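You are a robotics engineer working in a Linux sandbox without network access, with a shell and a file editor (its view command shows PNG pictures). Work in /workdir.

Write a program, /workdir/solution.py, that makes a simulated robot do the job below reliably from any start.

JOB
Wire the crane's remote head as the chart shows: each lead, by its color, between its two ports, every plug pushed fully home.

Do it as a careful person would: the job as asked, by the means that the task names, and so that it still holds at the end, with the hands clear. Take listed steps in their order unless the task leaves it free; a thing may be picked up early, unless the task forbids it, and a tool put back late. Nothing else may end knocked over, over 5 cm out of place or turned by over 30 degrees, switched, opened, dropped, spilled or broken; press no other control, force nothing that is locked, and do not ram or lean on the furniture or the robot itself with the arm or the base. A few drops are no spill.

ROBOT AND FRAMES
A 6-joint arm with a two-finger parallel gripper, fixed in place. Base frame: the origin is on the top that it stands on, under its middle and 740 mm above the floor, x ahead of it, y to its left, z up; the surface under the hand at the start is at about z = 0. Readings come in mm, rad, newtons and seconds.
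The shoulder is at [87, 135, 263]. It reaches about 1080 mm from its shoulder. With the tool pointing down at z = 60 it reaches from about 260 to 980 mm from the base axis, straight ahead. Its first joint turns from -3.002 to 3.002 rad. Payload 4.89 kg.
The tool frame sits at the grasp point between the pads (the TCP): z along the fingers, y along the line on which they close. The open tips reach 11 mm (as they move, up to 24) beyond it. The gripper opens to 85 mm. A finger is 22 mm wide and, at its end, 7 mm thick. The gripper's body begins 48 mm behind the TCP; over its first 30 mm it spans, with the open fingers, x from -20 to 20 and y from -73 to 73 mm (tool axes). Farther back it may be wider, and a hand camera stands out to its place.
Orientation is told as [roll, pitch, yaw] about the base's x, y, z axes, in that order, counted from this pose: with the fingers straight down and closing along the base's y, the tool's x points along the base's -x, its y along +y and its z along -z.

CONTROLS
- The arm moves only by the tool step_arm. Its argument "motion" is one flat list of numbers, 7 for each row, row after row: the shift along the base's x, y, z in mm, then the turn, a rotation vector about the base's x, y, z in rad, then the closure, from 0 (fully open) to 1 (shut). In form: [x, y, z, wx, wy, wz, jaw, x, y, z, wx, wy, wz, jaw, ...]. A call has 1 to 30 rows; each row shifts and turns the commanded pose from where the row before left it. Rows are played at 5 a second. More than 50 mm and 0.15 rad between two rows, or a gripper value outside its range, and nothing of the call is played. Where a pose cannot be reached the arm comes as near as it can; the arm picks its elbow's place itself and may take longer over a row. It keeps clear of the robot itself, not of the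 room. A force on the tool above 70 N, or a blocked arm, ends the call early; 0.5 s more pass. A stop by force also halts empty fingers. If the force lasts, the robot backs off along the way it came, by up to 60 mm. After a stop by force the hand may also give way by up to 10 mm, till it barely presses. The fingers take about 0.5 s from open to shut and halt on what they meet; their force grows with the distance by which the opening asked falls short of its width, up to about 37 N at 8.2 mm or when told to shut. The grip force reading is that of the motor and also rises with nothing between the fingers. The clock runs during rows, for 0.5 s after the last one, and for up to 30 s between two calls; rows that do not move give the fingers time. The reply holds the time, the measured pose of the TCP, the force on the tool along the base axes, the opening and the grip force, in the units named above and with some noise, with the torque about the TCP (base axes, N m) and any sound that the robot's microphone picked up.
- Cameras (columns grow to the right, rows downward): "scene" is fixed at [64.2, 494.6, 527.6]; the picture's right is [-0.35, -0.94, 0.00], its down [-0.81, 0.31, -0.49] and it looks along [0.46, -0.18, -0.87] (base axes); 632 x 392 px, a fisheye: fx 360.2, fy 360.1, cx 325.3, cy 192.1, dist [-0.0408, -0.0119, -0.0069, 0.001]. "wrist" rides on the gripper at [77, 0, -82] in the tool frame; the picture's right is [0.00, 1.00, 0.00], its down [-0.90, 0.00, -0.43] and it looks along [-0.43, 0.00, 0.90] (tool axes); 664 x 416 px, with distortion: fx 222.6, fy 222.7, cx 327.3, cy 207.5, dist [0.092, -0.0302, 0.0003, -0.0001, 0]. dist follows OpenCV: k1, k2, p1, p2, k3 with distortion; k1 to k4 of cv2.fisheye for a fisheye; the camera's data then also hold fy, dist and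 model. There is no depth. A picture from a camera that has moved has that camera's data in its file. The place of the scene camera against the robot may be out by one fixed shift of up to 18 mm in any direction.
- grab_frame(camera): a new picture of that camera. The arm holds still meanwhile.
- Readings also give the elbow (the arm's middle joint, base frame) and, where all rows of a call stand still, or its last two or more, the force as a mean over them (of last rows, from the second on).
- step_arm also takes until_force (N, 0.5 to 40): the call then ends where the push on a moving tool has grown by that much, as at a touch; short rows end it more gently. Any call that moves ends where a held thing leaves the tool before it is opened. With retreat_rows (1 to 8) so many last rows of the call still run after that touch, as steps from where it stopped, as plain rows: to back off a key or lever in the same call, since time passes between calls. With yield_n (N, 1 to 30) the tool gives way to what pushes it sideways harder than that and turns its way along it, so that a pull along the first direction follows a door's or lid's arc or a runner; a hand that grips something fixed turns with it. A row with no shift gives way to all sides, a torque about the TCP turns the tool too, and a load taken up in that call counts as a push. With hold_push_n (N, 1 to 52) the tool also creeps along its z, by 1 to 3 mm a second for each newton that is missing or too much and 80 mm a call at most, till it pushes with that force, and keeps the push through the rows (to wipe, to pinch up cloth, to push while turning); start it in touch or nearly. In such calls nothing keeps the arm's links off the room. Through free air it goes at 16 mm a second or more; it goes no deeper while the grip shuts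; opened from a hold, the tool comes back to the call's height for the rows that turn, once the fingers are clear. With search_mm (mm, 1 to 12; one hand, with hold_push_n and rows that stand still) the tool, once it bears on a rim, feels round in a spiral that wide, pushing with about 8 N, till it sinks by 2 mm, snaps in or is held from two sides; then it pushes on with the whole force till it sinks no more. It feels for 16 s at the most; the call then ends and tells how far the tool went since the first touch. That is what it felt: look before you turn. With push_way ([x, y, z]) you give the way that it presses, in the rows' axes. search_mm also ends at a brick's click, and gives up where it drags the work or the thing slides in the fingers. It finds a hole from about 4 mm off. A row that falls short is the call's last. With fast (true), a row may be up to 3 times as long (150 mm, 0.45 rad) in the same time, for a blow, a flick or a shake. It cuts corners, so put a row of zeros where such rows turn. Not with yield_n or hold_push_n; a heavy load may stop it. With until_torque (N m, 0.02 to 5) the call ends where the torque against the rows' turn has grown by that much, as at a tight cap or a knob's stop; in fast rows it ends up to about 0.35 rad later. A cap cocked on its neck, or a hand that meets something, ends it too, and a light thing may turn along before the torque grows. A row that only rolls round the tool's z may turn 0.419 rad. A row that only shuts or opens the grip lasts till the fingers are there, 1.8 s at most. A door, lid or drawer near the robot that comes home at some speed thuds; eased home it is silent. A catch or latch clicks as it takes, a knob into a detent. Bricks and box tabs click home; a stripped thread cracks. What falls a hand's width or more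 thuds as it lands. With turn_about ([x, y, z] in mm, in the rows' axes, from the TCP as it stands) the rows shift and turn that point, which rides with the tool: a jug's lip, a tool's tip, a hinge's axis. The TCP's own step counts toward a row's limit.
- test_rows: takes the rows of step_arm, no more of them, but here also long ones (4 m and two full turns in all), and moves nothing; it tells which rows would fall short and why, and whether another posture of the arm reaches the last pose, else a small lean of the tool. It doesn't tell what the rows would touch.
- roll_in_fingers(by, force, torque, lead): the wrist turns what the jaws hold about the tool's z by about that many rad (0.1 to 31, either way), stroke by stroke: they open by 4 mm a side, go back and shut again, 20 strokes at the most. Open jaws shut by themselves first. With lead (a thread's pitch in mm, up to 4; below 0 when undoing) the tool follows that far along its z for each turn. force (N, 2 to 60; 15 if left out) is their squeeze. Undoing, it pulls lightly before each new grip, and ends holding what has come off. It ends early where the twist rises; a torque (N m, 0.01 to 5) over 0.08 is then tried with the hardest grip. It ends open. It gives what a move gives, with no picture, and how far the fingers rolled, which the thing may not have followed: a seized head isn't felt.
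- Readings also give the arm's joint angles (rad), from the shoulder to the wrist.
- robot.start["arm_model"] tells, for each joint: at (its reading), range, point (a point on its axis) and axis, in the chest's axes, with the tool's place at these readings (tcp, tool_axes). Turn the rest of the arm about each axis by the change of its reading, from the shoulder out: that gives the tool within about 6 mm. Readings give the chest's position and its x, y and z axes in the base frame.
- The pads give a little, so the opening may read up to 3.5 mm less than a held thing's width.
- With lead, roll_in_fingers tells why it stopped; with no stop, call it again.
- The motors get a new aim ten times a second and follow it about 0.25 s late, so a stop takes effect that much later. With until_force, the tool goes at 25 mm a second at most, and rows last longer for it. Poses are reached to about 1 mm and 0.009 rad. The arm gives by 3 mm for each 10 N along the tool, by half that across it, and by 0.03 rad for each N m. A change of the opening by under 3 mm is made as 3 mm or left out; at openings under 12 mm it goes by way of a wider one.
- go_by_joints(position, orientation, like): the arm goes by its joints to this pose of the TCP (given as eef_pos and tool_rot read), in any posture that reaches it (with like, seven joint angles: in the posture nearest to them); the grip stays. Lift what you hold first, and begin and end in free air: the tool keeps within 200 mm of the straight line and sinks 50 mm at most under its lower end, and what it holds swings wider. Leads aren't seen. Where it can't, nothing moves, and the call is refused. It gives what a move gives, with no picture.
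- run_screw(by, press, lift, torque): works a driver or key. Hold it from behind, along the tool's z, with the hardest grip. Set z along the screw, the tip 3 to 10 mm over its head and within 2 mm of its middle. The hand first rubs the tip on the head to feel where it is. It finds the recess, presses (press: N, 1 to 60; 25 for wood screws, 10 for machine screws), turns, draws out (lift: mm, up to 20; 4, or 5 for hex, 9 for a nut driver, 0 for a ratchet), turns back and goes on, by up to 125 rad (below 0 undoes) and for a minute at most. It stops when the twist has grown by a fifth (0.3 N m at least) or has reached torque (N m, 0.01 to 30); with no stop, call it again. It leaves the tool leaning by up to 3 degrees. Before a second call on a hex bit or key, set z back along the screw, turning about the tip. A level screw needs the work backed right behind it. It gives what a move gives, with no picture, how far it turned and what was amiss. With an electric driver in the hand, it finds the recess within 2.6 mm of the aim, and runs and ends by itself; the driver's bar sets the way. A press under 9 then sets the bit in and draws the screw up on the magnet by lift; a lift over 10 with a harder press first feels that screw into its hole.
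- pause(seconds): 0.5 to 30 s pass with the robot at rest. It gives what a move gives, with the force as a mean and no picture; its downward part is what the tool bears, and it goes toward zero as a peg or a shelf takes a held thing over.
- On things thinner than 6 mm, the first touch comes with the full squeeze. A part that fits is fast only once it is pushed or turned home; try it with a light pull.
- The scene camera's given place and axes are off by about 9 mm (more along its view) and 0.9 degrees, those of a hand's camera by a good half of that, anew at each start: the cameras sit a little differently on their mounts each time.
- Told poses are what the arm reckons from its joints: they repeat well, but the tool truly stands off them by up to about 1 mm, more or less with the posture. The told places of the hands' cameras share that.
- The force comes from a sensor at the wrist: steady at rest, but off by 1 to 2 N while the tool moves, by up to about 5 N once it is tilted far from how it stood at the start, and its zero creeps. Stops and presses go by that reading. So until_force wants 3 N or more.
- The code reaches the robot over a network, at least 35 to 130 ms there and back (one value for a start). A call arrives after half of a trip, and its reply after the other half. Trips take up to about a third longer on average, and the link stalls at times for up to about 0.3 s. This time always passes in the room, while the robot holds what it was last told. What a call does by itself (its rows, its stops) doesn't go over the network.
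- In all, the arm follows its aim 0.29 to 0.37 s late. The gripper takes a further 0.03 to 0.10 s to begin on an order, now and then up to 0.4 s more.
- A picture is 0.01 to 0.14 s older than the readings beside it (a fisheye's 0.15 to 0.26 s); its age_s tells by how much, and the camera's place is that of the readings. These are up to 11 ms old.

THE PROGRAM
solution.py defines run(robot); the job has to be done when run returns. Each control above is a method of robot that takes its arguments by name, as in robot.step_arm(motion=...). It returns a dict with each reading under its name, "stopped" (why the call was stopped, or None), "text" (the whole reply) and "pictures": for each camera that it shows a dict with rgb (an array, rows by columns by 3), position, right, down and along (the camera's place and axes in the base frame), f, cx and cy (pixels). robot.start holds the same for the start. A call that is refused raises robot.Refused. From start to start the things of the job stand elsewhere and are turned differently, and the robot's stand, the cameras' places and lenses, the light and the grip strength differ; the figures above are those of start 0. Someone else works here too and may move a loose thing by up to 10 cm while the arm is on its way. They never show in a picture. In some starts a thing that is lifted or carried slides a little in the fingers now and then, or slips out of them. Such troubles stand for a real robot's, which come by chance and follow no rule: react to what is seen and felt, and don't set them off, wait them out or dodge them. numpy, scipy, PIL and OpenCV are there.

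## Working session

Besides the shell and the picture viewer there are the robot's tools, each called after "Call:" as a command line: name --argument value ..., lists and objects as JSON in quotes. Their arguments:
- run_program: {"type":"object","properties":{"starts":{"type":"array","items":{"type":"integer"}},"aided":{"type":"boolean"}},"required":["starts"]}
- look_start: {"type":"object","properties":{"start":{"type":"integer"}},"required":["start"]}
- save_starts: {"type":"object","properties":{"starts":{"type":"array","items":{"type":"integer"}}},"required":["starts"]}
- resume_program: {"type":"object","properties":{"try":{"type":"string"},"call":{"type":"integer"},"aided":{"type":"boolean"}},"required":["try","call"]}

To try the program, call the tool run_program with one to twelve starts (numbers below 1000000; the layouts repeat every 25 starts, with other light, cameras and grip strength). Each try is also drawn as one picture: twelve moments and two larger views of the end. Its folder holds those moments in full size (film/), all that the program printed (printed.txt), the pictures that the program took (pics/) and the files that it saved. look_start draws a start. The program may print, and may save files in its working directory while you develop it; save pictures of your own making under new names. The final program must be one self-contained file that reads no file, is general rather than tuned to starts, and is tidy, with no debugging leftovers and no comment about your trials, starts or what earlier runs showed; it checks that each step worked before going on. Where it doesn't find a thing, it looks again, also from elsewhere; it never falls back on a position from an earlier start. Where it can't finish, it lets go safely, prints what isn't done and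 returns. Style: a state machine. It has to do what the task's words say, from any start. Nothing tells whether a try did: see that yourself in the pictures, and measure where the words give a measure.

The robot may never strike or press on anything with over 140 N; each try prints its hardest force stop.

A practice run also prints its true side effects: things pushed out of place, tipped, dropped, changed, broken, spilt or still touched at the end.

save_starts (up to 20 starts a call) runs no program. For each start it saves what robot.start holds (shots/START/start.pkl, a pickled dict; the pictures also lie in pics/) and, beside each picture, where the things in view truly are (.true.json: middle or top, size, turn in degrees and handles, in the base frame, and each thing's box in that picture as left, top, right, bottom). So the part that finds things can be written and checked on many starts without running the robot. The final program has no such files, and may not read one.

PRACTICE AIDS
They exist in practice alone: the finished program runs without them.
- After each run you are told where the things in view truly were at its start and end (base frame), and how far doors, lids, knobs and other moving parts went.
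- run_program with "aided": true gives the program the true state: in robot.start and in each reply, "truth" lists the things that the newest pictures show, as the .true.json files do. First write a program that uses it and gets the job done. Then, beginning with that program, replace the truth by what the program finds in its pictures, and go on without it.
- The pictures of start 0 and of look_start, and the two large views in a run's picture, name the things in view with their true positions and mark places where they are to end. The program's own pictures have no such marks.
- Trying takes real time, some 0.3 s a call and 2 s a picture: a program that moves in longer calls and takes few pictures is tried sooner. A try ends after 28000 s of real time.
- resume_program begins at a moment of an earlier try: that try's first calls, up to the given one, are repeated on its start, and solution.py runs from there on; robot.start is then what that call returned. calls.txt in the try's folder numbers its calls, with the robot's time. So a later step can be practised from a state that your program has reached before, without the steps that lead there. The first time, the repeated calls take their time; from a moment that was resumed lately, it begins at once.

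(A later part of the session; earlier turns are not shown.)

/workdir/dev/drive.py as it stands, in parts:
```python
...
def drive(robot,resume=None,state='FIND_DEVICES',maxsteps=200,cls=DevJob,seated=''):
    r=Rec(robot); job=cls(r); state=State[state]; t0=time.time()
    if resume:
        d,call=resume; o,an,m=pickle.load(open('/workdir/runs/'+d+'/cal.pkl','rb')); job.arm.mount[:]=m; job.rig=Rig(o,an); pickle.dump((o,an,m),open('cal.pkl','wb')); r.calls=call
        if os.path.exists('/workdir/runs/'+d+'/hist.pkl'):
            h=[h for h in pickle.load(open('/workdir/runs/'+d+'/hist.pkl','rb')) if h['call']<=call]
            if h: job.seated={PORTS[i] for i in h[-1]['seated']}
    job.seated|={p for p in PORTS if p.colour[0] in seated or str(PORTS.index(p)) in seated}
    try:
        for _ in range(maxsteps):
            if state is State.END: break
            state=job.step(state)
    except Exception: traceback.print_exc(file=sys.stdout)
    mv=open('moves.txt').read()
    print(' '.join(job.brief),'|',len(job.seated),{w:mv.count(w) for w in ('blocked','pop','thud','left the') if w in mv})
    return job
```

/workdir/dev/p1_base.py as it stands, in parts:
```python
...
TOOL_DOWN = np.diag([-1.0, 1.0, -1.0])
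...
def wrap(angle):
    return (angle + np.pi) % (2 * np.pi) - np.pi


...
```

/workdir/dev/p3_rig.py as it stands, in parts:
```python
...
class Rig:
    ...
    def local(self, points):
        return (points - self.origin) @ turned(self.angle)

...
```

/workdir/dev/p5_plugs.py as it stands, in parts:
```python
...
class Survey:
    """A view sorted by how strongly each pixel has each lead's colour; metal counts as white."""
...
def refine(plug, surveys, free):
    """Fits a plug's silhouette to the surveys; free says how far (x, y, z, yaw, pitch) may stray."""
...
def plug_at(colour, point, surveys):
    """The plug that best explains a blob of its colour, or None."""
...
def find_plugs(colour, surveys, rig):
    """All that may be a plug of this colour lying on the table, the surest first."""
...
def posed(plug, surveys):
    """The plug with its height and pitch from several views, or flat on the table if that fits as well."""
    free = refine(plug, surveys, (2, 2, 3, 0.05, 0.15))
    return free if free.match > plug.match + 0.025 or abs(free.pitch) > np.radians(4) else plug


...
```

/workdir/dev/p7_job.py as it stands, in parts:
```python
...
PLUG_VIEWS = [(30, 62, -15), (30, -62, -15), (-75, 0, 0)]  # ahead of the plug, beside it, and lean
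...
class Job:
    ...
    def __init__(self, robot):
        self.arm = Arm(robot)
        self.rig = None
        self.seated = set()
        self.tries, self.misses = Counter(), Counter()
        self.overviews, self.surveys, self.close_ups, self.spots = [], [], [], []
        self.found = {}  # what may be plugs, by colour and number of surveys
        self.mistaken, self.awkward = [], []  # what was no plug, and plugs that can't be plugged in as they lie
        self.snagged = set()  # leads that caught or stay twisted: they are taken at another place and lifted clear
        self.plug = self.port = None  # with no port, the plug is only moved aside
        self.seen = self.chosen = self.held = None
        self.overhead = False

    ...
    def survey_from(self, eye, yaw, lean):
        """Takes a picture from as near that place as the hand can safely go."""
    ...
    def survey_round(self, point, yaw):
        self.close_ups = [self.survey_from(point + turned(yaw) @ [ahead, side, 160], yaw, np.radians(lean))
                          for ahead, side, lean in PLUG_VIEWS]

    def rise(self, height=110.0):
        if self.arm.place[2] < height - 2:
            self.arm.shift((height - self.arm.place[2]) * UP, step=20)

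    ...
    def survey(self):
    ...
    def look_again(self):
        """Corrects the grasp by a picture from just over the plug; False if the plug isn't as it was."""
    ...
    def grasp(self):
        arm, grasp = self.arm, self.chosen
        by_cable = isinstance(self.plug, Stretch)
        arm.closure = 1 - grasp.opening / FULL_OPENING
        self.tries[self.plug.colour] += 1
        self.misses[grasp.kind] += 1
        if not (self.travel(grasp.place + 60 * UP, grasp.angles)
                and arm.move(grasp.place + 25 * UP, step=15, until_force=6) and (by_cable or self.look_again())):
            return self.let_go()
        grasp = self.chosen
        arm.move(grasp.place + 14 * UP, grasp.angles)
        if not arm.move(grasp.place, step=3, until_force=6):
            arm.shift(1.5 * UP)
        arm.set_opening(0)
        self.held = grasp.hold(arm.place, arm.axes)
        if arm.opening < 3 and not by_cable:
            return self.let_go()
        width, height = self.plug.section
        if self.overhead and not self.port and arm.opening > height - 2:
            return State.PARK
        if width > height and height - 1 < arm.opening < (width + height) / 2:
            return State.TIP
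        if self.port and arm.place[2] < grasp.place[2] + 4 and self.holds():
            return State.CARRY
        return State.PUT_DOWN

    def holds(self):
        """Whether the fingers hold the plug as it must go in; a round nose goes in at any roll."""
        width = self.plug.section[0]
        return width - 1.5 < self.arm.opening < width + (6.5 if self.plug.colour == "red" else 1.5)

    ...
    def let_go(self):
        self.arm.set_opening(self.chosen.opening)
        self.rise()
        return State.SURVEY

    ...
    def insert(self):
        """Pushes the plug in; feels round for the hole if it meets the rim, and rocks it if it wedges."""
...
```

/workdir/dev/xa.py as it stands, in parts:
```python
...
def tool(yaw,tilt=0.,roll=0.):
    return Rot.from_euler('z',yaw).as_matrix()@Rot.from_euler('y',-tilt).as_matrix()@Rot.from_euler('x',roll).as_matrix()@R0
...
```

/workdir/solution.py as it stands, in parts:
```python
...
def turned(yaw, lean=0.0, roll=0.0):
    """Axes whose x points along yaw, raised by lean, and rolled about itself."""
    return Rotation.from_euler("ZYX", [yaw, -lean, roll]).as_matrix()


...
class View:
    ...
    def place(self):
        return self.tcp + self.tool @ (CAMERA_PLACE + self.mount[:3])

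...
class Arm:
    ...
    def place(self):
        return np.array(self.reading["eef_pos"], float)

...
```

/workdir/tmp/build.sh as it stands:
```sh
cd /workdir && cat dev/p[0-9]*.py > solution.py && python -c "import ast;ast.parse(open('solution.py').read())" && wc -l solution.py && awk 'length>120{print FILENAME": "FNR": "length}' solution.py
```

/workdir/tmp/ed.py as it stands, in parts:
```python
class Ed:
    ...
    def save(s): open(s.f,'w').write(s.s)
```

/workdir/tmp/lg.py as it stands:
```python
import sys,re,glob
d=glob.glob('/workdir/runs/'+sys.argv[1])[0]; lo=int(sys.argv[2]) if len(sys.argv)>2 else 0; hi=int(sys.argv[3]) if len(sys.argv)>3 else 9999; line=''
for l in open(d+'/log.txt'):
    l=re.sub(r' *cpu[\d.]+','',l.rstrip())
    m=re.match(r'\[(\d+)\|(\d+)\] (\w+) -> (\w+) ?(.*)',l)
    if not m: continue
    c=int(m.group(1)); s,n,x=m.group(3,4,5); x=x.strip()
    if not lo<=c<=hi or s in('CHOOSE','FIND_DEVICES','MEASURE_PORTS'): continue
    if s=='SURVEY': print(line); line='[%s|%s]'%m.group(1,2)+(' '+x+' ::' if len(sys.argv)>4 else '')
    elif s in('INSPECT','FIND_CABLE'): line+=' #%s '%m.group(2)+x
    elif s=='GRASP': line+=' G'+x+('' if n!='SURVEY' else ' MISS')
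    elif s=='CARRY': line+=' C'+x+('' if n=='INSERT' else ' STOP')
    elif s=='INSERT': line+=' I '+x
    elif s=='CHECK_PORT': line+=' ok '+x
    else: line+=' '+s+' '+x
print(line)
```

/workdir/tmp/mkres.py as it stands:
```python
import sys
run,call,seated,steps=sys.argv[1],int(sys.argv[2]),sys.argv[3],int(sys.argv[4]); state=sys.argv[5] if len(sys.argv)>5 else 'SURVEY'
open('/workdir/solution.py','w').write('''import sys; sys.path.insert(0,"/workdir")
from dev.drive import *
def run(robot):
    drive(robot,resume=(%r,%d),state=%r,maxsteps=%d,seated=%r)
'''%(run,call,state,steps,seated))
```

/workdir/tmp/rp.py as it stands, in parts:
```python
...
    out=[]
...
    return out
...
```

View /workdir/tmp/g.png

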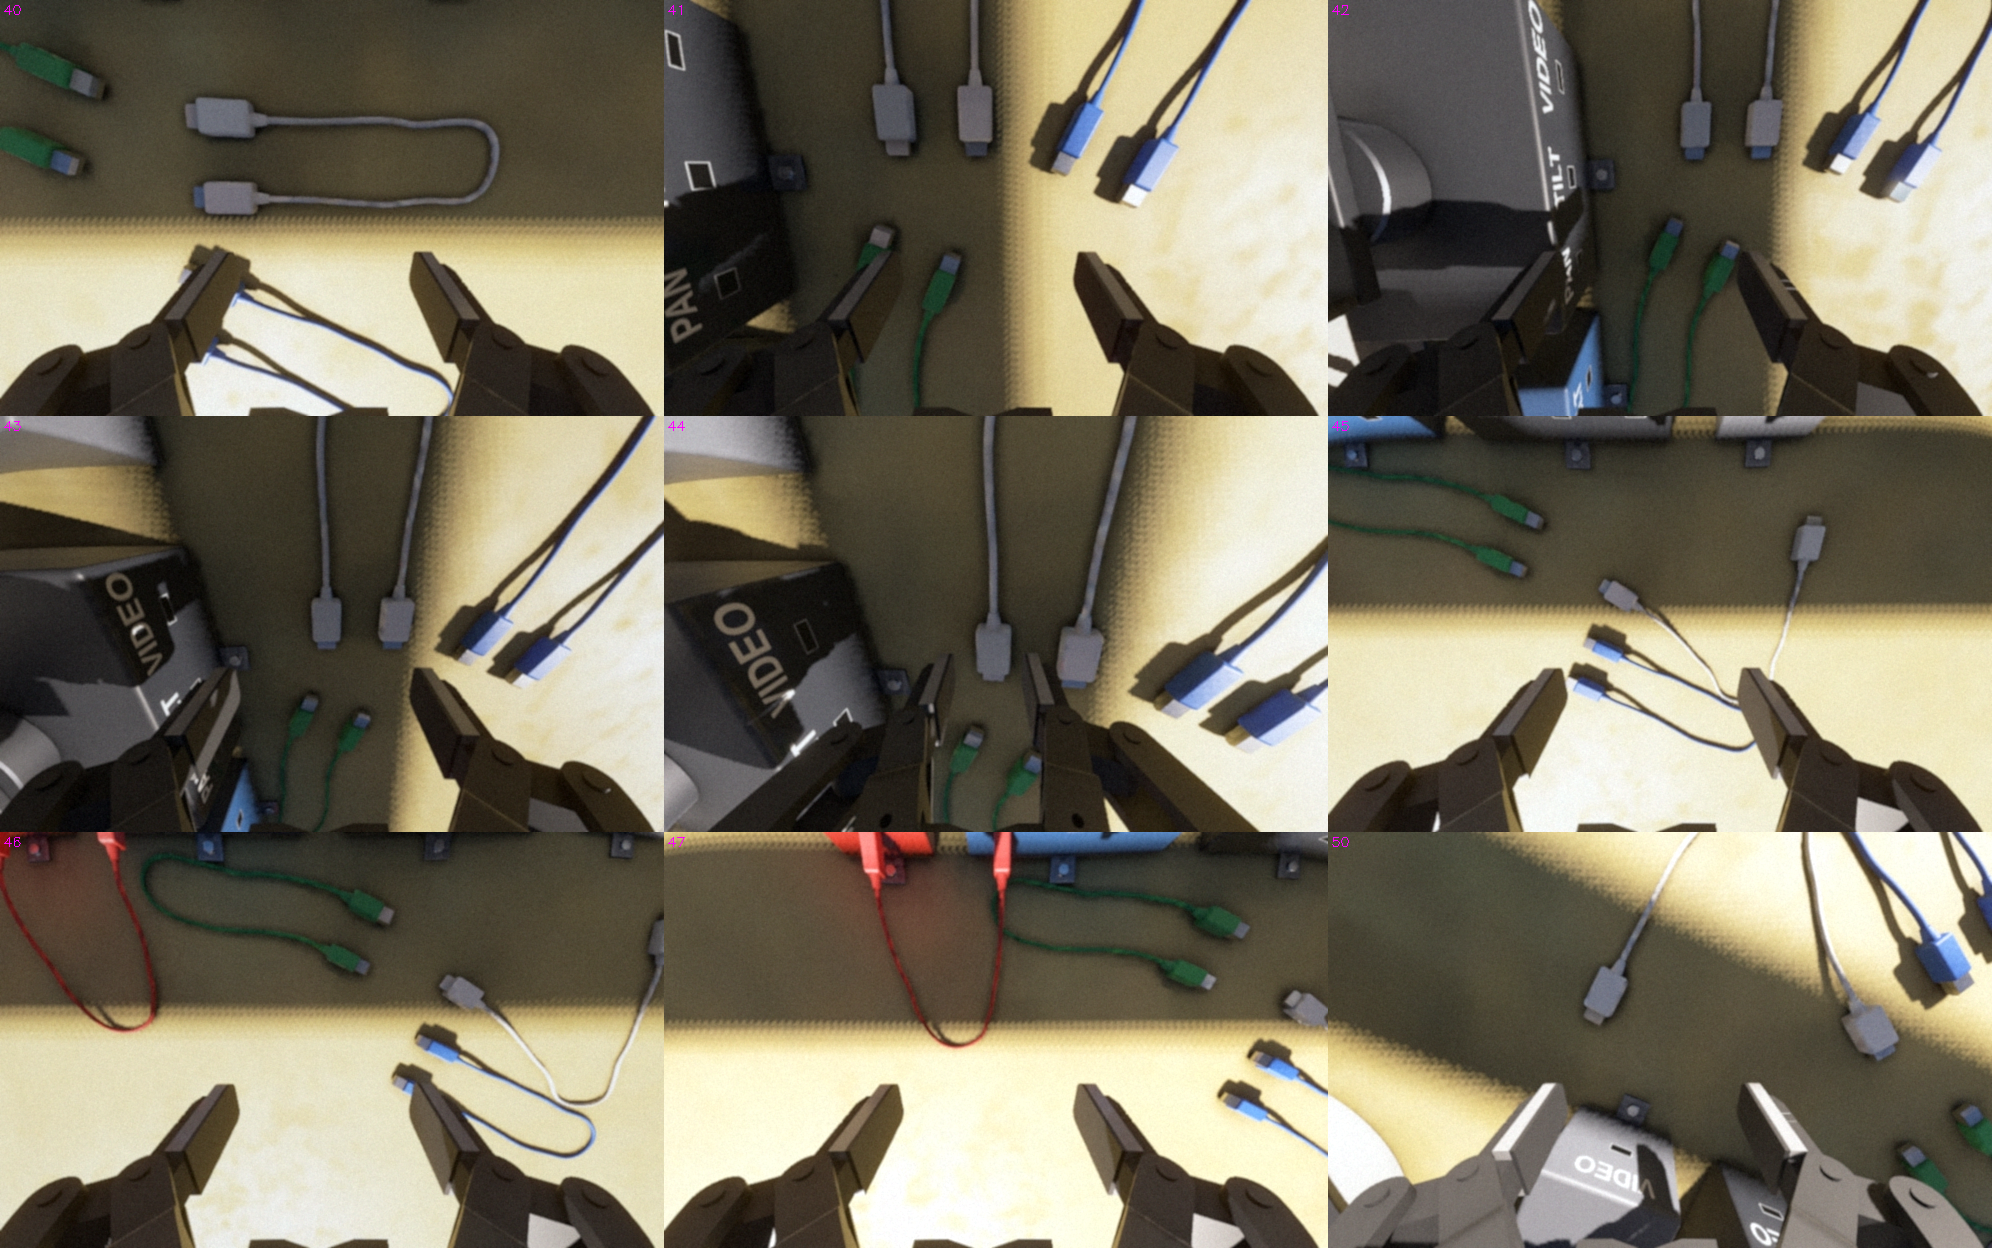

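```bash
cd /workdir && cat tmp/rp.py; cat > tmp/a381.py <<'E'
import sys; sys.path.insert(0,'/workdir')
from tmp.rp import *
d='/workdir/runs/069_start381'; P=load(d); o,a,m=pickle.load(open(d+'/cal.pkl','rb')); rig=Rig(o,a)
V=[view(p,m) for p in P]
def ds(p): return '%s h%.0f p%.0f side%d m%.2f'%(rig.local(p.centre).round(1),np.degrees(wrap(p.yaw-rig.inward)),np.degrees(p.pitch),p.on_side,p.match)
print('true',rig.local(np.array([317,63,7.])))
for s,c,g in ((45,49,52),(53,57,60),(61,65,68),(69,73,76)):
    S=[Survey(V[i],rig) for i in range(s,s+3)]
    F=find_plugs('white',S,rig); print([ds(p) for p in F])
    p=min(F[:2],key=lambda p:rig.local(p.centre)[1])
    C=[Survey(V[i],rig) for i in range(c,c+3)]
    f=plug_at('white',p.centre,C); print(' at',ds(f)); f=posed(f,C); print(' posed',ds(f))
    G=Survey(V[g],rig); print(' tcp',rig.local(V[g].tcp).round(1),V[g].opening, np.degrees(Rotation.from_matrix(V[g].tool@TOOL_DOWN).as_euler('ZYX')).round(0))
    for half in (0,np.pi): print('  again',ds(refine(replace(f,yaw=f.yaw+half),[G],(2,2,0,.05,0))))
E
python tmp/a381.py
```

```text
import sys,time,resource; sys.path.insert(0,'/workdir')
from dev.lib import *
def load(d):
    out=[]
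    for f in sorted(glob.glob(d+'/pics/*_wrist.png'),key=lambda f:int(f.split('/')[-1].split('_')[0]))[1:]:
        p=json.load(open(f[:-4]+'.json')); p['rgb']=cv2.imread(f)[:,:,::-1].copy(); out.append(p)
    return out
def view(p,mount,op=85):
    v=View(p,[0,0,0],op,mount); v.tcp=np.array(p['position'])-v.tool@CAMERA_PLACE; return v
def calib(P):
    mount=np.zeros(6); rig,sc=find_rig([view(p,mount) for p in P[4:6]])
    V=[view(p,mount) for p in P[6:16]]
    for vs,ms in ((V[:3],(40,12)),(V,(10,4))):
        for m in ms: rig,seen=fit_rig(vs,rig,mount,m)
    return rig,mount
rss=lambda: resource.getrusage(resource.RUSAGE_SELF).ru_maxrss//1024
if __name__=='__main__':
    print(rss()); P=load('/workdir/runs/046_start310'); print(rss()); rig,mount=calib(P); print(rig,mount,rss())
    S=[Survey(view(p,mount),rig) for p in P[-15:]]; print(rss())
    print({k:(v.dtype,v.nbytes>>10) for k,v in {**S[0].strengths,'t':S[0].table,'b':S[0].bare}.items()})
    t=time.time(); f=plug_at('blue',np.array([509,-461,7.]),S[-3:]); print(f,time.time()-t,rss())
    f=posed(f,S[-3:]); print(f,time.time()-t,rss())
    pickle.dump((rig.origin,rig.angle,mount),open('/workdir/tmp/c310.pkl','wb'))
true [-459.69167569   88.84379476    7.170071  ]
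['[-446.1   94.2    6.7] h-6 p0 side0 m0.89', '[-253.3  146.1    6.7] h57 p0 side0 m0.87', '[-374.1  270.3   10.7] h60 p0 side1 m0.48', '[-209.2  248.8   10.7] h80 p0 side1 m0.38', '[-437.7  141.7   10.7] h-9 p0 side1 m0.38', '[-228.5  201.4   10.7] h75 p0 side1 m0.29', '[-144.8  118.3   10.7] h-66 p0 side1 m0.25', '[-165.3   73.7   10.7] h-31 p0 side1 m0.24']
 at [-445.9   95.1    6.7] h-5 p0 side0 m0.86
 posed [-442.9   96.1   19.5] h-6 p-3 side0 m0.92
 tcp [-439.3  105.4   65. ] 85 [-139.  -20.   -7.]
  again [-442.5  106.7   19.5] h-6 p-3 side0 m0.90
  again [-442.6  105.5   19.5] h173 p-3 side0 m0.81
['[-446.4   94.3    6.7] h-6 p0 side0 m0.89', '[-253.5  146.4    6.7] h57 p0 side0 m0.86', '[-442.8  105.5   10.7] h-6 p0 side1 m0.69', '[-371.8  267.9   10.7] h-113 p0 side1 m0.44', '[-210.6  249.2   10.7] h79 p0 side1 m0.39', '[-228.1  201.2   10.7] h75 p0 side1 m0.31', '[-165.9   73.5   10.7] h-30 p0 side1 m0.24', '[-145.1  119.7   10.7] h-29 p0 side1 m0.20']
 at [-445.9   95.2    6.7] h-5 p0 side0 m0.85
 posed [-443.    96.2   19.4] h-6 p-3 side0 m0.92
 tcp [-440.3  117.7   62. ] 85 [38. 33. -0.]
  again [-445.5   95.4   19.4] h-6 p-3 side0 m0.92
  again [-445.6   94.2   19.4] h175 p-3 side0 m0.82
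['[-445.4   92.5    6.7] h-8 p0 side0 m0.89', '[-253.4  146.2    6.7] h57 p0 side0 m0.86', '[-371.2  268.5   10.7] h-116 p0 side1 m0.47', '[-210.   248.8   10.7] h80 p0 side1 m0.39', '[-228.4  201.3   10.7] h75 p0 side1 m0.31', '[-165.8   73.6   10.7] h-31 p0 side1 m0.26', '[-148.6  116.3   10.7] h115 p0 side1 m0.22']
 at [-445.2   93.     6.7] h-8 p0 side0 m0.85
 posed [-442.1   93.7   20.6] h-10 p-13 side0 m0.93
 tcp [-438.4  102.    67.2] 85 [37. 18.  7.]
  again [-444.    90.    20.6] h-8 p-13 side0 m0.92
  again [-443.9   89.8   20.6] h173 p-13 side0 m0.82
['[-445.4   92.9    6.7] h-8 p0 side0 m0.89', '[-253.2  146.5    6.7] h57 p0 side0 m0.87', '[-373.6  270.5   10.7] h60 p0 side1 m0.48', '[-209.7  248.6   10.7] h82 p0 side1 m0.39', '[-228.2  201.7   10.7] h74 p0 side1 m0.29', '[-165.6   73.6   10.7] h-31 p0 side1 m0.24', '[-144.6  118.5   10.7] h-66 p0 side1 m0.24']
 at [-445.2   93.2    6.7] h-8 p0 side0 m0.85
 posed [-442.5   94.    20. ] h-9 p-9 side0 m0.92
 tcp [-440.5   98.4   59.7] 85 [35.  0. -0.]
  again [-445.5   88.1   20. ] h-7 p-9 side0 m0.89
  again [-445.5   87.6   20. ] h172 p-9 side0 m0.82
```

```bash
cd /workdir && cat > tmp/base.py <<'E'
import sys,glob,json,re,numpy as np,os
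def places(d):
    F=sorted(glob.glob(d+'/pics/*_wrist.json'),key=lambda f:int(f.split('/')[-1].split('_')[0]))[1:]
    return np.array([json.load(open(f))['position'] for f in F])
def base(p): return max(np.linalg.norm((a-b)[:2]) for a in p for b in p)
P=places('runs/069_start381')
for c in (41,49,57,65): print(c,P[c:c+3].round(0).tolist(),round(base(P[c:c+3])))
B=[]
for d in sorted(glob.glob('runs/0[3-6]*')):
    if not os.path.exists(d+'/log.txt') or not os.path.isdir(d+'/pics'): continue
    L=[re.match(r'\[(\d+)\|(\d+)\] (\w+)',l) for l in open(d+'/log.txt')]; L=[m for m in L if m]
    if not L or L[0].group(3)!='FIND_DEVICES': continue
    P=places(d)
    for m in L:
        i=int(m.group(2))
        if m.group(3)=='INSPECT' and i+3<=len(P): B.append((round(base(P[i:i+3])),d,i))
b=np.array([x[0] for x in B]); print(len(b),np.percentile(b,[0,1,2,5,10,25,50]) if len(b) else None); print(sorted(B)[:15])
E
python tmp/base.py; grep -n "def survey_round" -A4 dev/*.py; grep -n "def posed" -A5 dev/*.py; cat tmp/ed.py; du -sh runs; df -h . | tail -1
```

```text
41 [[530.0, -65.0, 169.0], [461.0, -128.0, 199.0], [414.0, -31.0, 166.0]] 121
49 [[363.0, 42.0, 187.0], [363.0, 42.0, 187.0], [363.0, 42.0, 187.0]] 0
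57 [[364.0, 44.0, 186.0], [364.0, 44.0, 186.0], [364.0, 44.0, 186.0]] 0
65 [[367.0, 44.0, 190.0], [367.0, 44.0, 190.0], [367.0, 44.0, 190.0]] 0
978 [  0.    85.54  96.54 106.   115.   121.   123.  ]
[(0, 'runs/045_start256', 45), (2, 'runs/044_start206', 48), (16, 'runs/031_start24', 54), (57, 'runs/043_start202', 92), (64, 'runs/043_start216', 48), (71, 'runs/044_start216', 48), (73, 'runs/043_start212', 57), (80, 'runs/037_start149', 48), (80, 'runs/045_start270', 28), (84, 'runs/044_start200', 56), (86, 'runs/037_start147', 30), (87, 'runs/042_start186', 20), (87, 'runs/045_start261', 20), (88, 'runs/040_start161', 20), (91, 'runs/040_start140', 64)]
dev/p7_job.py:122:    def survey_round(self, point, yaw):
dev/p7_job.py-123-        self.close_ups = [self.survey_from(point + turned(yaw) @ [ahead, side, 160], yaw, np.radians(lean))
dev/p7_job.py-124-                          for ahead, side, lean in PLUG_VIEWS]
dev/p7_job.py-125-
dev/p7_job.py-126-    def rise(self, height=110.0):
dev/p5_plugs.py:263:def posed(plug, surveys):
dev/p5_plugs.py-264-    """The plug with its height and pitch from several views, or flat on the table if that fits as well."""
dev/p5_plugs.py-265-    free = refine(plug, surveys, (2, 2, 3, 0.05, 0.15))
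dev/p5_plugs.py-266-    return free if free.match > plug.match + 0.025 or abs(free.pitch) > np.radians(4) else plug
dev/p5_plugs.py-267-
dev/p5_plugs.py-268-
class Ed:
    def __init__(s,f): s.f=f; s.s=open(f).read()
    def rep(s,a,b,new):
        i=s.s.index(a); j=s.s.index(b,i); s.s=s.s[:i]+new+s.s[j:]
    def sub(s,a,b):
        assert s.s.count(a)==1,(s.s.count(a),a); s.s=s.s.replace(a,b)
    def save(s): open(s.f,'w').write(s.s)
11G	runs
/dev/vda        252G   13G   69G  16% /
```

```bash
cd /workdir && cat > tmp/e070.py <<'E'
import sys; sys.path.insert(0,'/workdir')
from tmp.ed import Ed
e=Ed('dev/p5_plugs.py')
e.sub('''def posed(plug, surveys):
    """The plug with its height and pitch from several views, or flat on the table if that fits as well."""
    free = refine(plug, surveys, (2, 2, 3, 0.05, 0.15))
''','''def show_depth(surveys):
    """Whether the views were taken far enough apart to tell heights."""
    return np.linalg.norm(np.ptp([survey.view.place[:2] for survey in surveys], axis=0)) > 60


def posed(plug, surveys):
    """The plug with its height and pitch from several views, or flat on the table if that fits as well."""
    free = refine(plug, surveys, (2, 2, 3, 0.05, 0.15)) if show_depth(surveys) else plug
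''')
e.save()
e=Ed('dev/p7_job.py')
e.rep('    def survey_round(self, point, yaw):','    def rise(','''    def survey_round(self, point, yaw):
        """Looks at a point from three sides, and again with the hand turned round if the arm can't get to them."""
        self.close_ups = []
        for way in (yaw, yaw + np.pi):
            self.close_ups += [self.survey_from(point + turned(way) @ [ahead, side, 160], way, np.radians(lean))
                               for ahead, side, lean in PLUG_VIEWS]
            if show_depth(self.close_ups):
                break

''')
e.sub('''(by_cable or self.look_again())):
            return self.let_go()
''','''(by_cable or self.look_again())):
            return self.back_off()
''')
e.sub('''        if arm.opening < 3 and not by_cable:
            return self.let_go()
''','''        if arm.opening < 3 and not by_cable:
            return self.back_off()
''')
e.sub('''    def holds(self):
''','''    def back_off(self):
        """Leaves a grasp that came to nothing; a lead that is missed time and again is taken at another place."""
        colour = self.plug.colour
        self.tries["missed", colour] += 1
        if self.tries["missed", colour] % 3 == 0:
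            self.snagged ^= {colour}
        return self.let_go()

    def holds(self):
''')
e.sub("# leads that caught or stay twisted: they are taken at another place and lifted clear","# leads that caught, stay twisted or are missed: taken elsewhere and lifted clear")
e.save()
E
python tmp/e070.py && sh tmp/build.sh && python tmp/unused.py && cp solution.py old/sol_070.py && cat dev/lib.py | head -30 && python tmp/mkres.py 069_start381 160 r 14 && cat solution.py
```

```text
1749 solution.py
import glob,os,pickle,sys
for _f in sorted(glob.glob('/workdir/dev/p[0-9]*.py')):
    exec(compile(open(_f).read(),_f,'exec'))
def oldviews(d):
    out=[]
    for f in sorted(glob.glob(f'{d}/e*.pkl'),key=lambda f:int(f.split('/e')[-1][:-4])):
        o=pickle.load(open(f,'rb'))
        if 'wrist' in o['pictures']:
            v=View(o['pictures']['wrist'],o['reading']['eef_pos'],o['reading']['grip_width'],np.zeros(6)); v.truth=o.get('truth'); out.append(v)
    return out
def grid(ims,cols,name='/workdir/tmp/g.png'):
    ims=[np.uint8(np.clip(i if i.ndim==3 else np.dstack([i]*3),0,255)) for i in ims]
    h=max(i.shape[0] for i in ims); w=max(i.shape[1] for i in ims)
    ims=[np.pad(i,((0,h-i.shape[0]),(0,w-i.shape[1]),(0,0))) for i in ims]
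    while len(ims)%cols: ims.append(ims[0]*0)
    cv2.imwrite(name,np.vstack([np.hstack(ims[i:i+cols]) for i in range(0,len(ims),cols)])[:,:,::-1])
def label(im,t,y=14):
    im=np.ascontiguousarray(np.uint8(np.clip(im if im.ndim==3 else np.dstack([im]*3),0,255))); cv2.putText(im,str(t),(3,y),0,0.45,(255,0,255),1); return im
class Rec:
    """dev wrapper: logs each picture's readings and truth"""
    def __init__(s,robot):
        s.r=robot; s.start=robot.start; s.Refused=robot.Refused; s.last=robot.start; s.meta=[]; s.tag=''; s.truth=robot.start.get('truth'); s.calls=0; s.mount=np.zeros(6); s.log=open('moves.txt','w')
    def step_arm(s,**k):
        o=s.r.step_arm(**k); s.last=o; s.calls+=1
        ex=[l for l in o['text'].split('\n') if l.startswith(('heard','the tool went','mean force','out of reach'))]
        print(s.calls,s.tag,'t',o['time'],len(k['motion'])//7,{a:b for a,b in k.items() if a!='motion'},o['eef_pos'],o['tool_rot'],'F',o['contact_force'],'w',o['grip_width'],o['grip_force'],'q7',o['joint angles'][-1],(o['stopped'] or '')[:90],ex,file=s.log,flush=True)
        return o
    def __getattr__(s,n):
        f=getattr(s.r,n)
        def g(**k):
import sys; sys.path.insert(0,"/workdir")
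from dev.drive import *
def run(robot):
    drive(robot,resume=('069_start381',160),state='SURVEY',maxsteps=14,seated='r')
```

Call:
resume_program --try "069_start381" --call 160

```text
start 381: the program ran to its end; ended at 400 s after 83 calls; force stops 0; side effects: none; picture: runs/070_start381/film.png
truly, at the start (base frame, mm): red lead middle [823.0, -366.0, 3.0]; red plug middle [720.0, -315.0, 7.0], turned 77.0 degrees; red plug middle [708.0, -365.0, 7.0], turned 77.0 degrees; green lead middle [603.0, -272.0, 3.0]; green plug middle [565.0, -152.0, 7.0], turned 20.0 degrees; green plug middle [516.0, -170.0, 7.0], turned 20.0 degrees; blue lead middle [547.0, 113.0, 3.0]; blue plug middle [612.0, -1.0, 7.0], turned -162.0 degrees; blue plug middle [563.0, -17.0, 7.0], turned -162.0 degrees; white lead middle [411.0, 11.0, 3.0]; white plug middle [507.0, -53.0, 7.0], turned -137.0 degrees; white plug middle [469.0, -88.0, 7.0], turned -137.0 degrees; wiring chart middle [319.0, -416.0, 183.0], turned 135.0 degrees
truly, at the end (base frame, mm): red lead middle [742.0, -319.0, 19.0]; green lead middle [603.0, -272.0, 3.0]; green plug middle [565.0, -152.0, 7.0], turned 20.0 degrees; green plug middle [516.0, -170.0, 7.0], turned 20.0 degrees; blue lead middle [547.0, 113.0, 3.0]; blue plug middle [612.0, -1.0, 7.0], turned -162.0 degrees; blue plug middle [563.0, -17.0, 7.0], turned -162.0 degrees; white lead middle [428.0, -5.0, 22.0]; white plug middle [393.0, -122.0, 40.0], turned 135.0 degrees; white plug middle [312.0, -41.0, 40.0], turned 135.0 degrees; wiring chart middle [319.0, -416.0, 183.0], turned 135.0 degrees
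W W | 4 {}
```

```bash
cd /workdir && python tmp/lg.py 070_start381 && cat > solution.py <<'E'
import sys; sys.path.insert(0,"/workdir")
from dev.drive import *
import dev.lib as L
L.show_depth=lambda s: True
def run(robot):
    drive(robot,resume=('069_start381',160),state='SURVEY',maxsteps=32,seated='r')
E
```

```text
[160|0] #4 W(-445,95,7) h-6 m0.88 >-390 {FL-33 b0 op36 sw6 f0 c73} Gw20.8 C I 0.4:16 ok 
[206|12] #15 W(-252,145,7) h62 m0.90 >-275 {L0 b4 op36 sw-62 f0 c27} Gw20.8 C I -0.1:11(4,-6)S ok 
```

Call:
resume_program --try "069_start381" --call 160

```text
start 381: the program ran to its end; ended at 593 s after 182 calls; force stops 0; side effects: none; picture: runs/071_start381/film.png
truly, at the start (base frame, mm): red lead middle [823.0, -366.0, 3.0]; red plug middle [720.0, -315.0, 7.0], turned 77.0 degrees; red plug middle [708.0, -365.0, 7.0], turned 77.0 degrees; green lead middle [603.0, -272.0, 3.0]; green plug middle [565.0, -152.0, 7.0], turned 20.0 degrees; green plug middle [516.0, -170.0, 7.0], turned 20.0 degrees; blue lead middle [547.0, 113.0, 3.0]; blue plug middle [612.0, -1.0, 7.0], turned -162.0 degrees; blue plug middle [563.0, -17.0, 7.0], turned -162.0 degrees; white lead middle [411.0, 11.0, 3.0]; white plug middle [507.0, -53.0, 7.0], turned -137.0 degrees; white plug middle [469.0, -88.0, 7.0], turned -137.0 degrees; wiring chart middle [319.0, -416.0, 183.0], turned 135.0 degrees
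truly, at the end (base frame, mm): red lead middle [742.0, -319.0, 19.0]; red plug middle [630.0, -360.0, 40.0], turned 135.0 degrees; red plug middle [705.0, -434.0, 39.0], turned 135.0 degrees; green lead middle [603.0, -272.0, 3.0]; green plug middle [565.0, -152.0, 7.0], turned 20.0 degrees; green plug middle [516.0, -170.0, 7.0], turned 20.0 degrees; blue lead middle [547.0, 113.0, 3.0]; blue plug middle [612.0, -1.0, 7.0], turned -162.0 degrees; blue plug middle [563.0, -17.0, 7.0], turned -162.0 degrees; white lead middle [466.0, -5.0, 10.0]; white plug middle [393.0, -123.0, 40.0], turned 135.0 degrees; white plug middle [346.0, 52.0, 7.0], turned 91.0 degrees
w:miss w:miss w:miss W^ w:slid w:slid | 3 {}
```

```bash
cd /workdir && python tmp/lg.py 071_start381; tail -12 runs/071_start381/log.txt; grep -n -E "CARRY|PUT_DOWN" runs/071_start381/moves.txt | tail -22 | cut -c1-220; grep INSERT runs/070_start381/moves.txt | head -14 | cut -c1-220
```

```text
[160|0] #4 W(-442,96,18) h-7 m0.92 p-3 >-390 {L20 r-7 b2 op36 sw7 f0 c85} Gw36.8 MISS
[181|8] #12 W(-442,96,19) h-6 m0.92 p-3 >-390 {FL-33 b8 op36 sw6 f50 c83} Gw36.0 MISS
[206|16] #20 W(-446,93,20) h-10 m0.92 p-10 >-390 {FL-18 b2 op36 sw10 f79 c68} Gw36.0 MISS
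[232|24] #28 W(-252,146,7) h57 m0.90 >-275 HIGH {L0 b4 op36 sw-57 f0 c27} Gw21.1 Clane(-95,305)>(-275,90) I 0.2:16 ok 
[275|33] #36 W(-127,342,7) h159 m0.87 >-390 {FL0 r7 b12 op36 sw201 f0 c165} Gw21.6 C STOP PUT_DOWN to(-363,92) TIP
[308|40] #43 W(-377,77,7) h-33 m0.86 >-390 {L0 r-7 b4 op36 sw33 f0 c20} Gw21.6 C STOP PUT_DOWN to(-426,110) TIP
[336|47]
[281|36] CHOOSE -> INSPECT  cpu0.0
[281|36] INSPECT -> GRASP W(-127,342,7) h159 m0.87 >-390 {FL0 r7 b12 op36 sw201 f0 c165} cpu0.3
[290|39] GRASP -> CARRY w21.6 cpu0.1
[296|40] CARRY -> PUT_DOWN  cpu0.0
[303|40] PUT_DOWN -> SURVEY  to(-363,92) TIP cpu0.2
[308|40] SURVEY -> CHOOSE W(-377,76) G(-147,61) G(-125,109) B(-236,208) B(-214,255) cpu1.4
[314|43] CHOOSE -> INSPECT  cpu0.0
[314|43] INSPECT -> GRASP W(-377,77,7) h-33 m0.86 >-390 {L0 r-7 b4 op36 sw33 f0 c20} cpu0.3
[322|46] GRASP -> CARRY w21.6 cpu0.1
[328|47] CARRY -> PUT_DOWN  cpu0.0
[331|47] PUT_DOWN -> SURVEY  to(-426,110) TIP cpu0.2
[336|47] SURVEY -> CHOOSE W(-429,105) G(-147,61) G(-125,108) B(-237,209) B(-214,255) cpu1.3
99:259 CARRY t 454.7 14 {'until_force': 6.0} [448.2, -67.4, 87.1] [0.003, 0.0, -2.356] F [0.3, -0.3, -0.4] w 21.1 21.7 q7 1.838  []
100:260 CARRY t 457.6 4 {'until_force': 6.0} [415.5, -100.2, 73.0] [-0.002, -0.004, -2.355] F [-0.1, -0.7, -0.4] w 21.1 21.7 q7 1.712  []
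137:297 CARRY t 507.3 6 {} [719.4, 6.2, 89.9] [0.126, -0.002, -2.731] F [-0.2, -0.6, 0.1] w 21.6 21.4 q7 2.571  []
138:298 CARRY t 511.1 7 {'until_force': 6.0} [645.9, 8.0, 89.7] [0.12, 0.0, -1.977] F [-0.4, -0.3, -0.8] w 21.6 21.8 q7 1.768  []
139:299 CARRY t 514.9 7 {'until_force': 6.0} [571.7, 10.8, 89.5] [0.121, -0.002, -1.223] F [-0.6, -0.3, -0.8] w 22.1 21.6 q7 0.949  []
140:300 CARRY t 518.8 7 {'until_force': 6.0} [498.2, 12.8, 89.3] [0.119, 0.0, -0.468] F [-0.7, -0.6, -1.0] w 22.1 22.1 q7 0.119  []
141:301 CARRY t 522.6 7 {'until_force': 6.0} [423.5, 15.8, 89.9] [0.124, 0.002, 0.279] F [-0.2, -0.6, -0.8] w 22.1 21.6 q7 -0.684  []
142:302 CARRY t 525.4 5 {'until_force': 6.0} [374.4, 18.2, 90.1] [0.117, -0.002, 0.782] F [-0.5, -0.8, -1.0] w 22.1 22.0 q7 -1.204  []
143:303 CARRY t 528.2 4 {'until_force': 6.0} [340.8, -15.8, 75.4] [0.122, 0.003, 0.791] F [-0.1, -0.4, -1.1] w 22.1 21.7 q7 -1.367  []
144:304 PUT_DOWN t 529.5 2 {} [343.1, -13.6, 80.2] [0.122, 0.002, 0.791] F [-0.8, -0.6, -1.1] w 22.1 21.5 q7 -1.356  []
145:305 PUT_DOWN t 532.6 7 {'until_force': 6.0} [397.3, 3.3, 84.1] [0.117, -0.002, 0.782] F [-0.7, -0.1, -0.5] w 22.1 21.9 q7 -1.216  []
146:306 PUT_DOWN t 536.3 15 {'until_force': 6} [397.7, 2.7, 29.8] [0.117, -0.002, 0.782] F [-0.5, -0.7, -0.6] w 22.1 22.1 q7 -1.218  []
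147:307 PUT_DOWN t 537.5 2 {} [397.8, 2.7, 29.8] [0.124, 0.004, 0.791] F [-0.2, -0.1, -0.6] w 36.4 0.1 q7 -1.223  ['mean force: [-0.39, -0.36, -0.76]']
148:308 PUT_DOWN t 539.4 6 {} [398.0, 2.6, 109.8] [0.124, 0.004, 0.791] F [-0.8, -0.7, -0.9] w 36.4 0.1 q7 -1.223  []
169:329 CARRY t 565.4 6 {} [371.5, -5.8, 90.4] [-0.122, -0.004, -2.924] F [-0.1, -0.7, -1.3] w 21.6 21.9 q7 2.382  []
170:330 CARRY t 567.3 6 {'until_force': 6.0} [370.1, 12.3, 90.1] [-0.127, 0.002, -2.356] F [-0.3, -0.4, -0.8] w 21.6 22.0 q7 1.909  []
171:331 CARRY t 570.1 4 {'until_force': 6.0} [336.1, -20.6, 76.3] [-0.127, 0.002, -2.358] F [-0.2, -0.9, -0.7] w 21.6 21.5 q7 1.751  []
172:332 PUT_DOWN t 571.3 2 {} [338.2, -18.4, 80.5] [-0.127, 0.002, -2.358] F [-0.6, 0.2, -1.2] w 21.6 21.5 q7 1.763  []
173:333 PUT_DOWN t 575.3 9 {'until_force': 6.0} [360.6, 55.4, 84.6] [-0.127, 0.002, -2.358] F [-0.2, -0.5, -0.6] w 21.6 21.9 q7 2.03  []
174:334 PUT_DOWN t 579.0 15 {'until_force': 6} [360.7, 55.2, 30.1] [-0.115, 0.0, -2.349] F [-0.7, -0.2, -1.0] w 21.6 22.2 q7 2.028  []
175:335 PUT_DOWN t 580.2 2 {} [360.7, 55.2, 30.0] [-0.115, 0.0, -2.349] F [-0.7, 0.0, -0.7] w 36.4 0.1 q7 2.028  ['mean force: [-0.68, -0.02, -0.74]']
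176:336 PUT_DOWN t 582.1 6 {} [360.2, 55.3, 110.2] [-0.117, 0.0, -2.358] F [-0.6, -0.3, -0.7] w 36.4 0.0 q7 2.035  []
193 INSERT t 331.8 3 {} [333.8, -18.7, 61.0] [0.002, 0.578, 0.787] F [0.6, 1.3, 1.2] w 20.8 21.4 q7 -0.866  []
194 INSERT t 332.9 2 {} [333.9, -18.7, 61.1] [0.002, 0.578, 0.787] F [0.3, 1.2, 1.4] w 20.8 21.5 q7 -0.866  []
195 INSERT t 334.1 3 {} [332.7, -20.7, 61.1] [0.002, 0.578, 0.787] F [0.9, 1.2, 0.8] w 20.8 21.8 q7 -0.871  ['mean force: [0.85, 0.98, 0.84]']
196 INSERT t 335.4 3 {} [331.2, -22.1, 61.2] [0.004, 0.576, 0.787] F [2.0, 3.3, 0.5] w 20.8 22.0 q7 -0.878  ['mean force: [1.85, 2.96, 0.77]']
197 INSERT t 336.6 3 {} [330.0, -23.3, 61.4] [0.002, 0.569, 0.787] F [4.7, 6.3, 0.1] w 20.8 21.5 q7 -0.888  ['mean force: [4.27, 5.78, 0.18]']
198 INSERT t 337.9 3 {} [329.5, -24.1, 61.6] [0.0, 0.566, 0.787] F [6.7, 6.5, -0.7] w 20.8 21.4 q7 -0.894  ['mean force: [6.68, 6.6, -0.93]']
199 INSERT t 339.1 3 {} [328.8, -25.2, 61.7] [0.0, 0.564, 0.787] F [9.6, 10.3, 1.9] w 20.8 21.6 q7 -0.897  ['mean force: [9.58, 10.12, 2.07]']
200 INSERT t 340.4 3 {} [325.5, -28.0, 61.6] [0.0, 0.569, 0.787] F [6.3, 6.0, 2.8] w 20.8 21.7 q7 -0.904  ['mean force: [6.55, 5.95, 2.82]', 'heard: snap']
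201 INSERT t 341.7 3 {} [325.2, -28.3, 61.9] [0.0, 0.56, 0.787] F [11.5, 12.0, -0.7] w 20.8 21.9 q7 -0.913  ['mean force: [11.52, 11.88, -0.72]']
202 INSERT t 342.7 2 {} [325.3, -28.1, 61.4] [0.0, 0.574, 0.787] F [4.2, 2.1, 2.5] w 20.8 22.0 q7 -0.902  []
203 INSERT t 344.4 2 {} [325.4, -28.1, 61.4] [0.002, 0.576, 0.788] F [0.6, 0.7, 1.5] w 35.2 0.1 q7 -0.901  ['mean force: [0.62, 0.72, 1.47]']
204 INSERT t 345.9 4 {} [324.8, -28.0, 109.2] [0.002, 0.576, 0.789] F [0.4, 0.8, 0.6] w 35.2 0.0 q7 -0.901  []
230 INSERT t 379.5 3 {} [408.3, -107.2, 58.7] [-0.003, -0.004, -2.359] F [0.0, -0.7, 0.2] w 21.1 21.9 q7 1.686  []
231 INSERT t 380.6 2 {} [408.2, -107.1, 58.7] [0.004, 0.003, -2.351] F [0.3, -0.6, -0.3] w 21.1 21.8 q7 1.674  []
```

```bash
cd /workdir && sh tmp/build.sh && cmp solution.py old/sol_070.py && mkdir -p old/dev070 && cp dev/p*.py old/dev070/ && diff old/sol_068.py solution.py
```

```text
1749 solution.py
672a673,677
> def show_depth(surveys):
>     """Whether the views were taken far enough apart to tell heights."""
>     return np.linalg.norm(np.ptp([survey.view.place[:2] for survey in surveys], axis=0)) > 60
> 
> 
675c680
<     free = refine(plug, surveys, (2, 2, 3, 0.05, 0.15))
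---
>     free = refine(plug, surveys, (2, 2, 3, 0.05, 0.15)) if show_depth(surveys) else plug
1002c1007
<         self.snagged = set()  # leads that caught or stay twisted: they are taken at another place and lifted clear
---
>         self.snagged = set()  # leads that caught, stay twisted or are missed: taken elsewhere and lifted clear
1056,1057c1061,1067
<         self.close_ups = [self.survey_from(point + turned(yaw) @ [ahead, side, 160], yaw, np.radians(lean))
<                           for ahead, side, lean in PLUG_VIEWS]
---
>         """Looks at a point from three sides, and again with the hand turned round if the arm can't get to them."""
>         self.close_ups = []
>         for way in (yaw, yaw + np.pi):
>             self.close_ups += [self.survey_from(point + turned(way) @ [ahead, side, 160], way, np.radians(lean))
>                                for ahead, side, lean in PLUG_VIEWS]
>             if show_depth(self.close_ups):
>                 break
1348c1358
<             return self.let_go()
---
>             return self.back_off()
1356c1366
<             return self.let_go()
---
>             return self.back_off()
1364a1375,1382
> 
>     def back_off(self):
>         """Leaves a grasp that came to nothing; a lead that is missed time and again is taken at another place."""
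>         colour = self.plug.colour
>         self.tries["missed", colour] += 1
>         if self.tries["missed", colour] % 3 == 0:
>             self.snagged ^= {colour}
>         return self.let_go()
```

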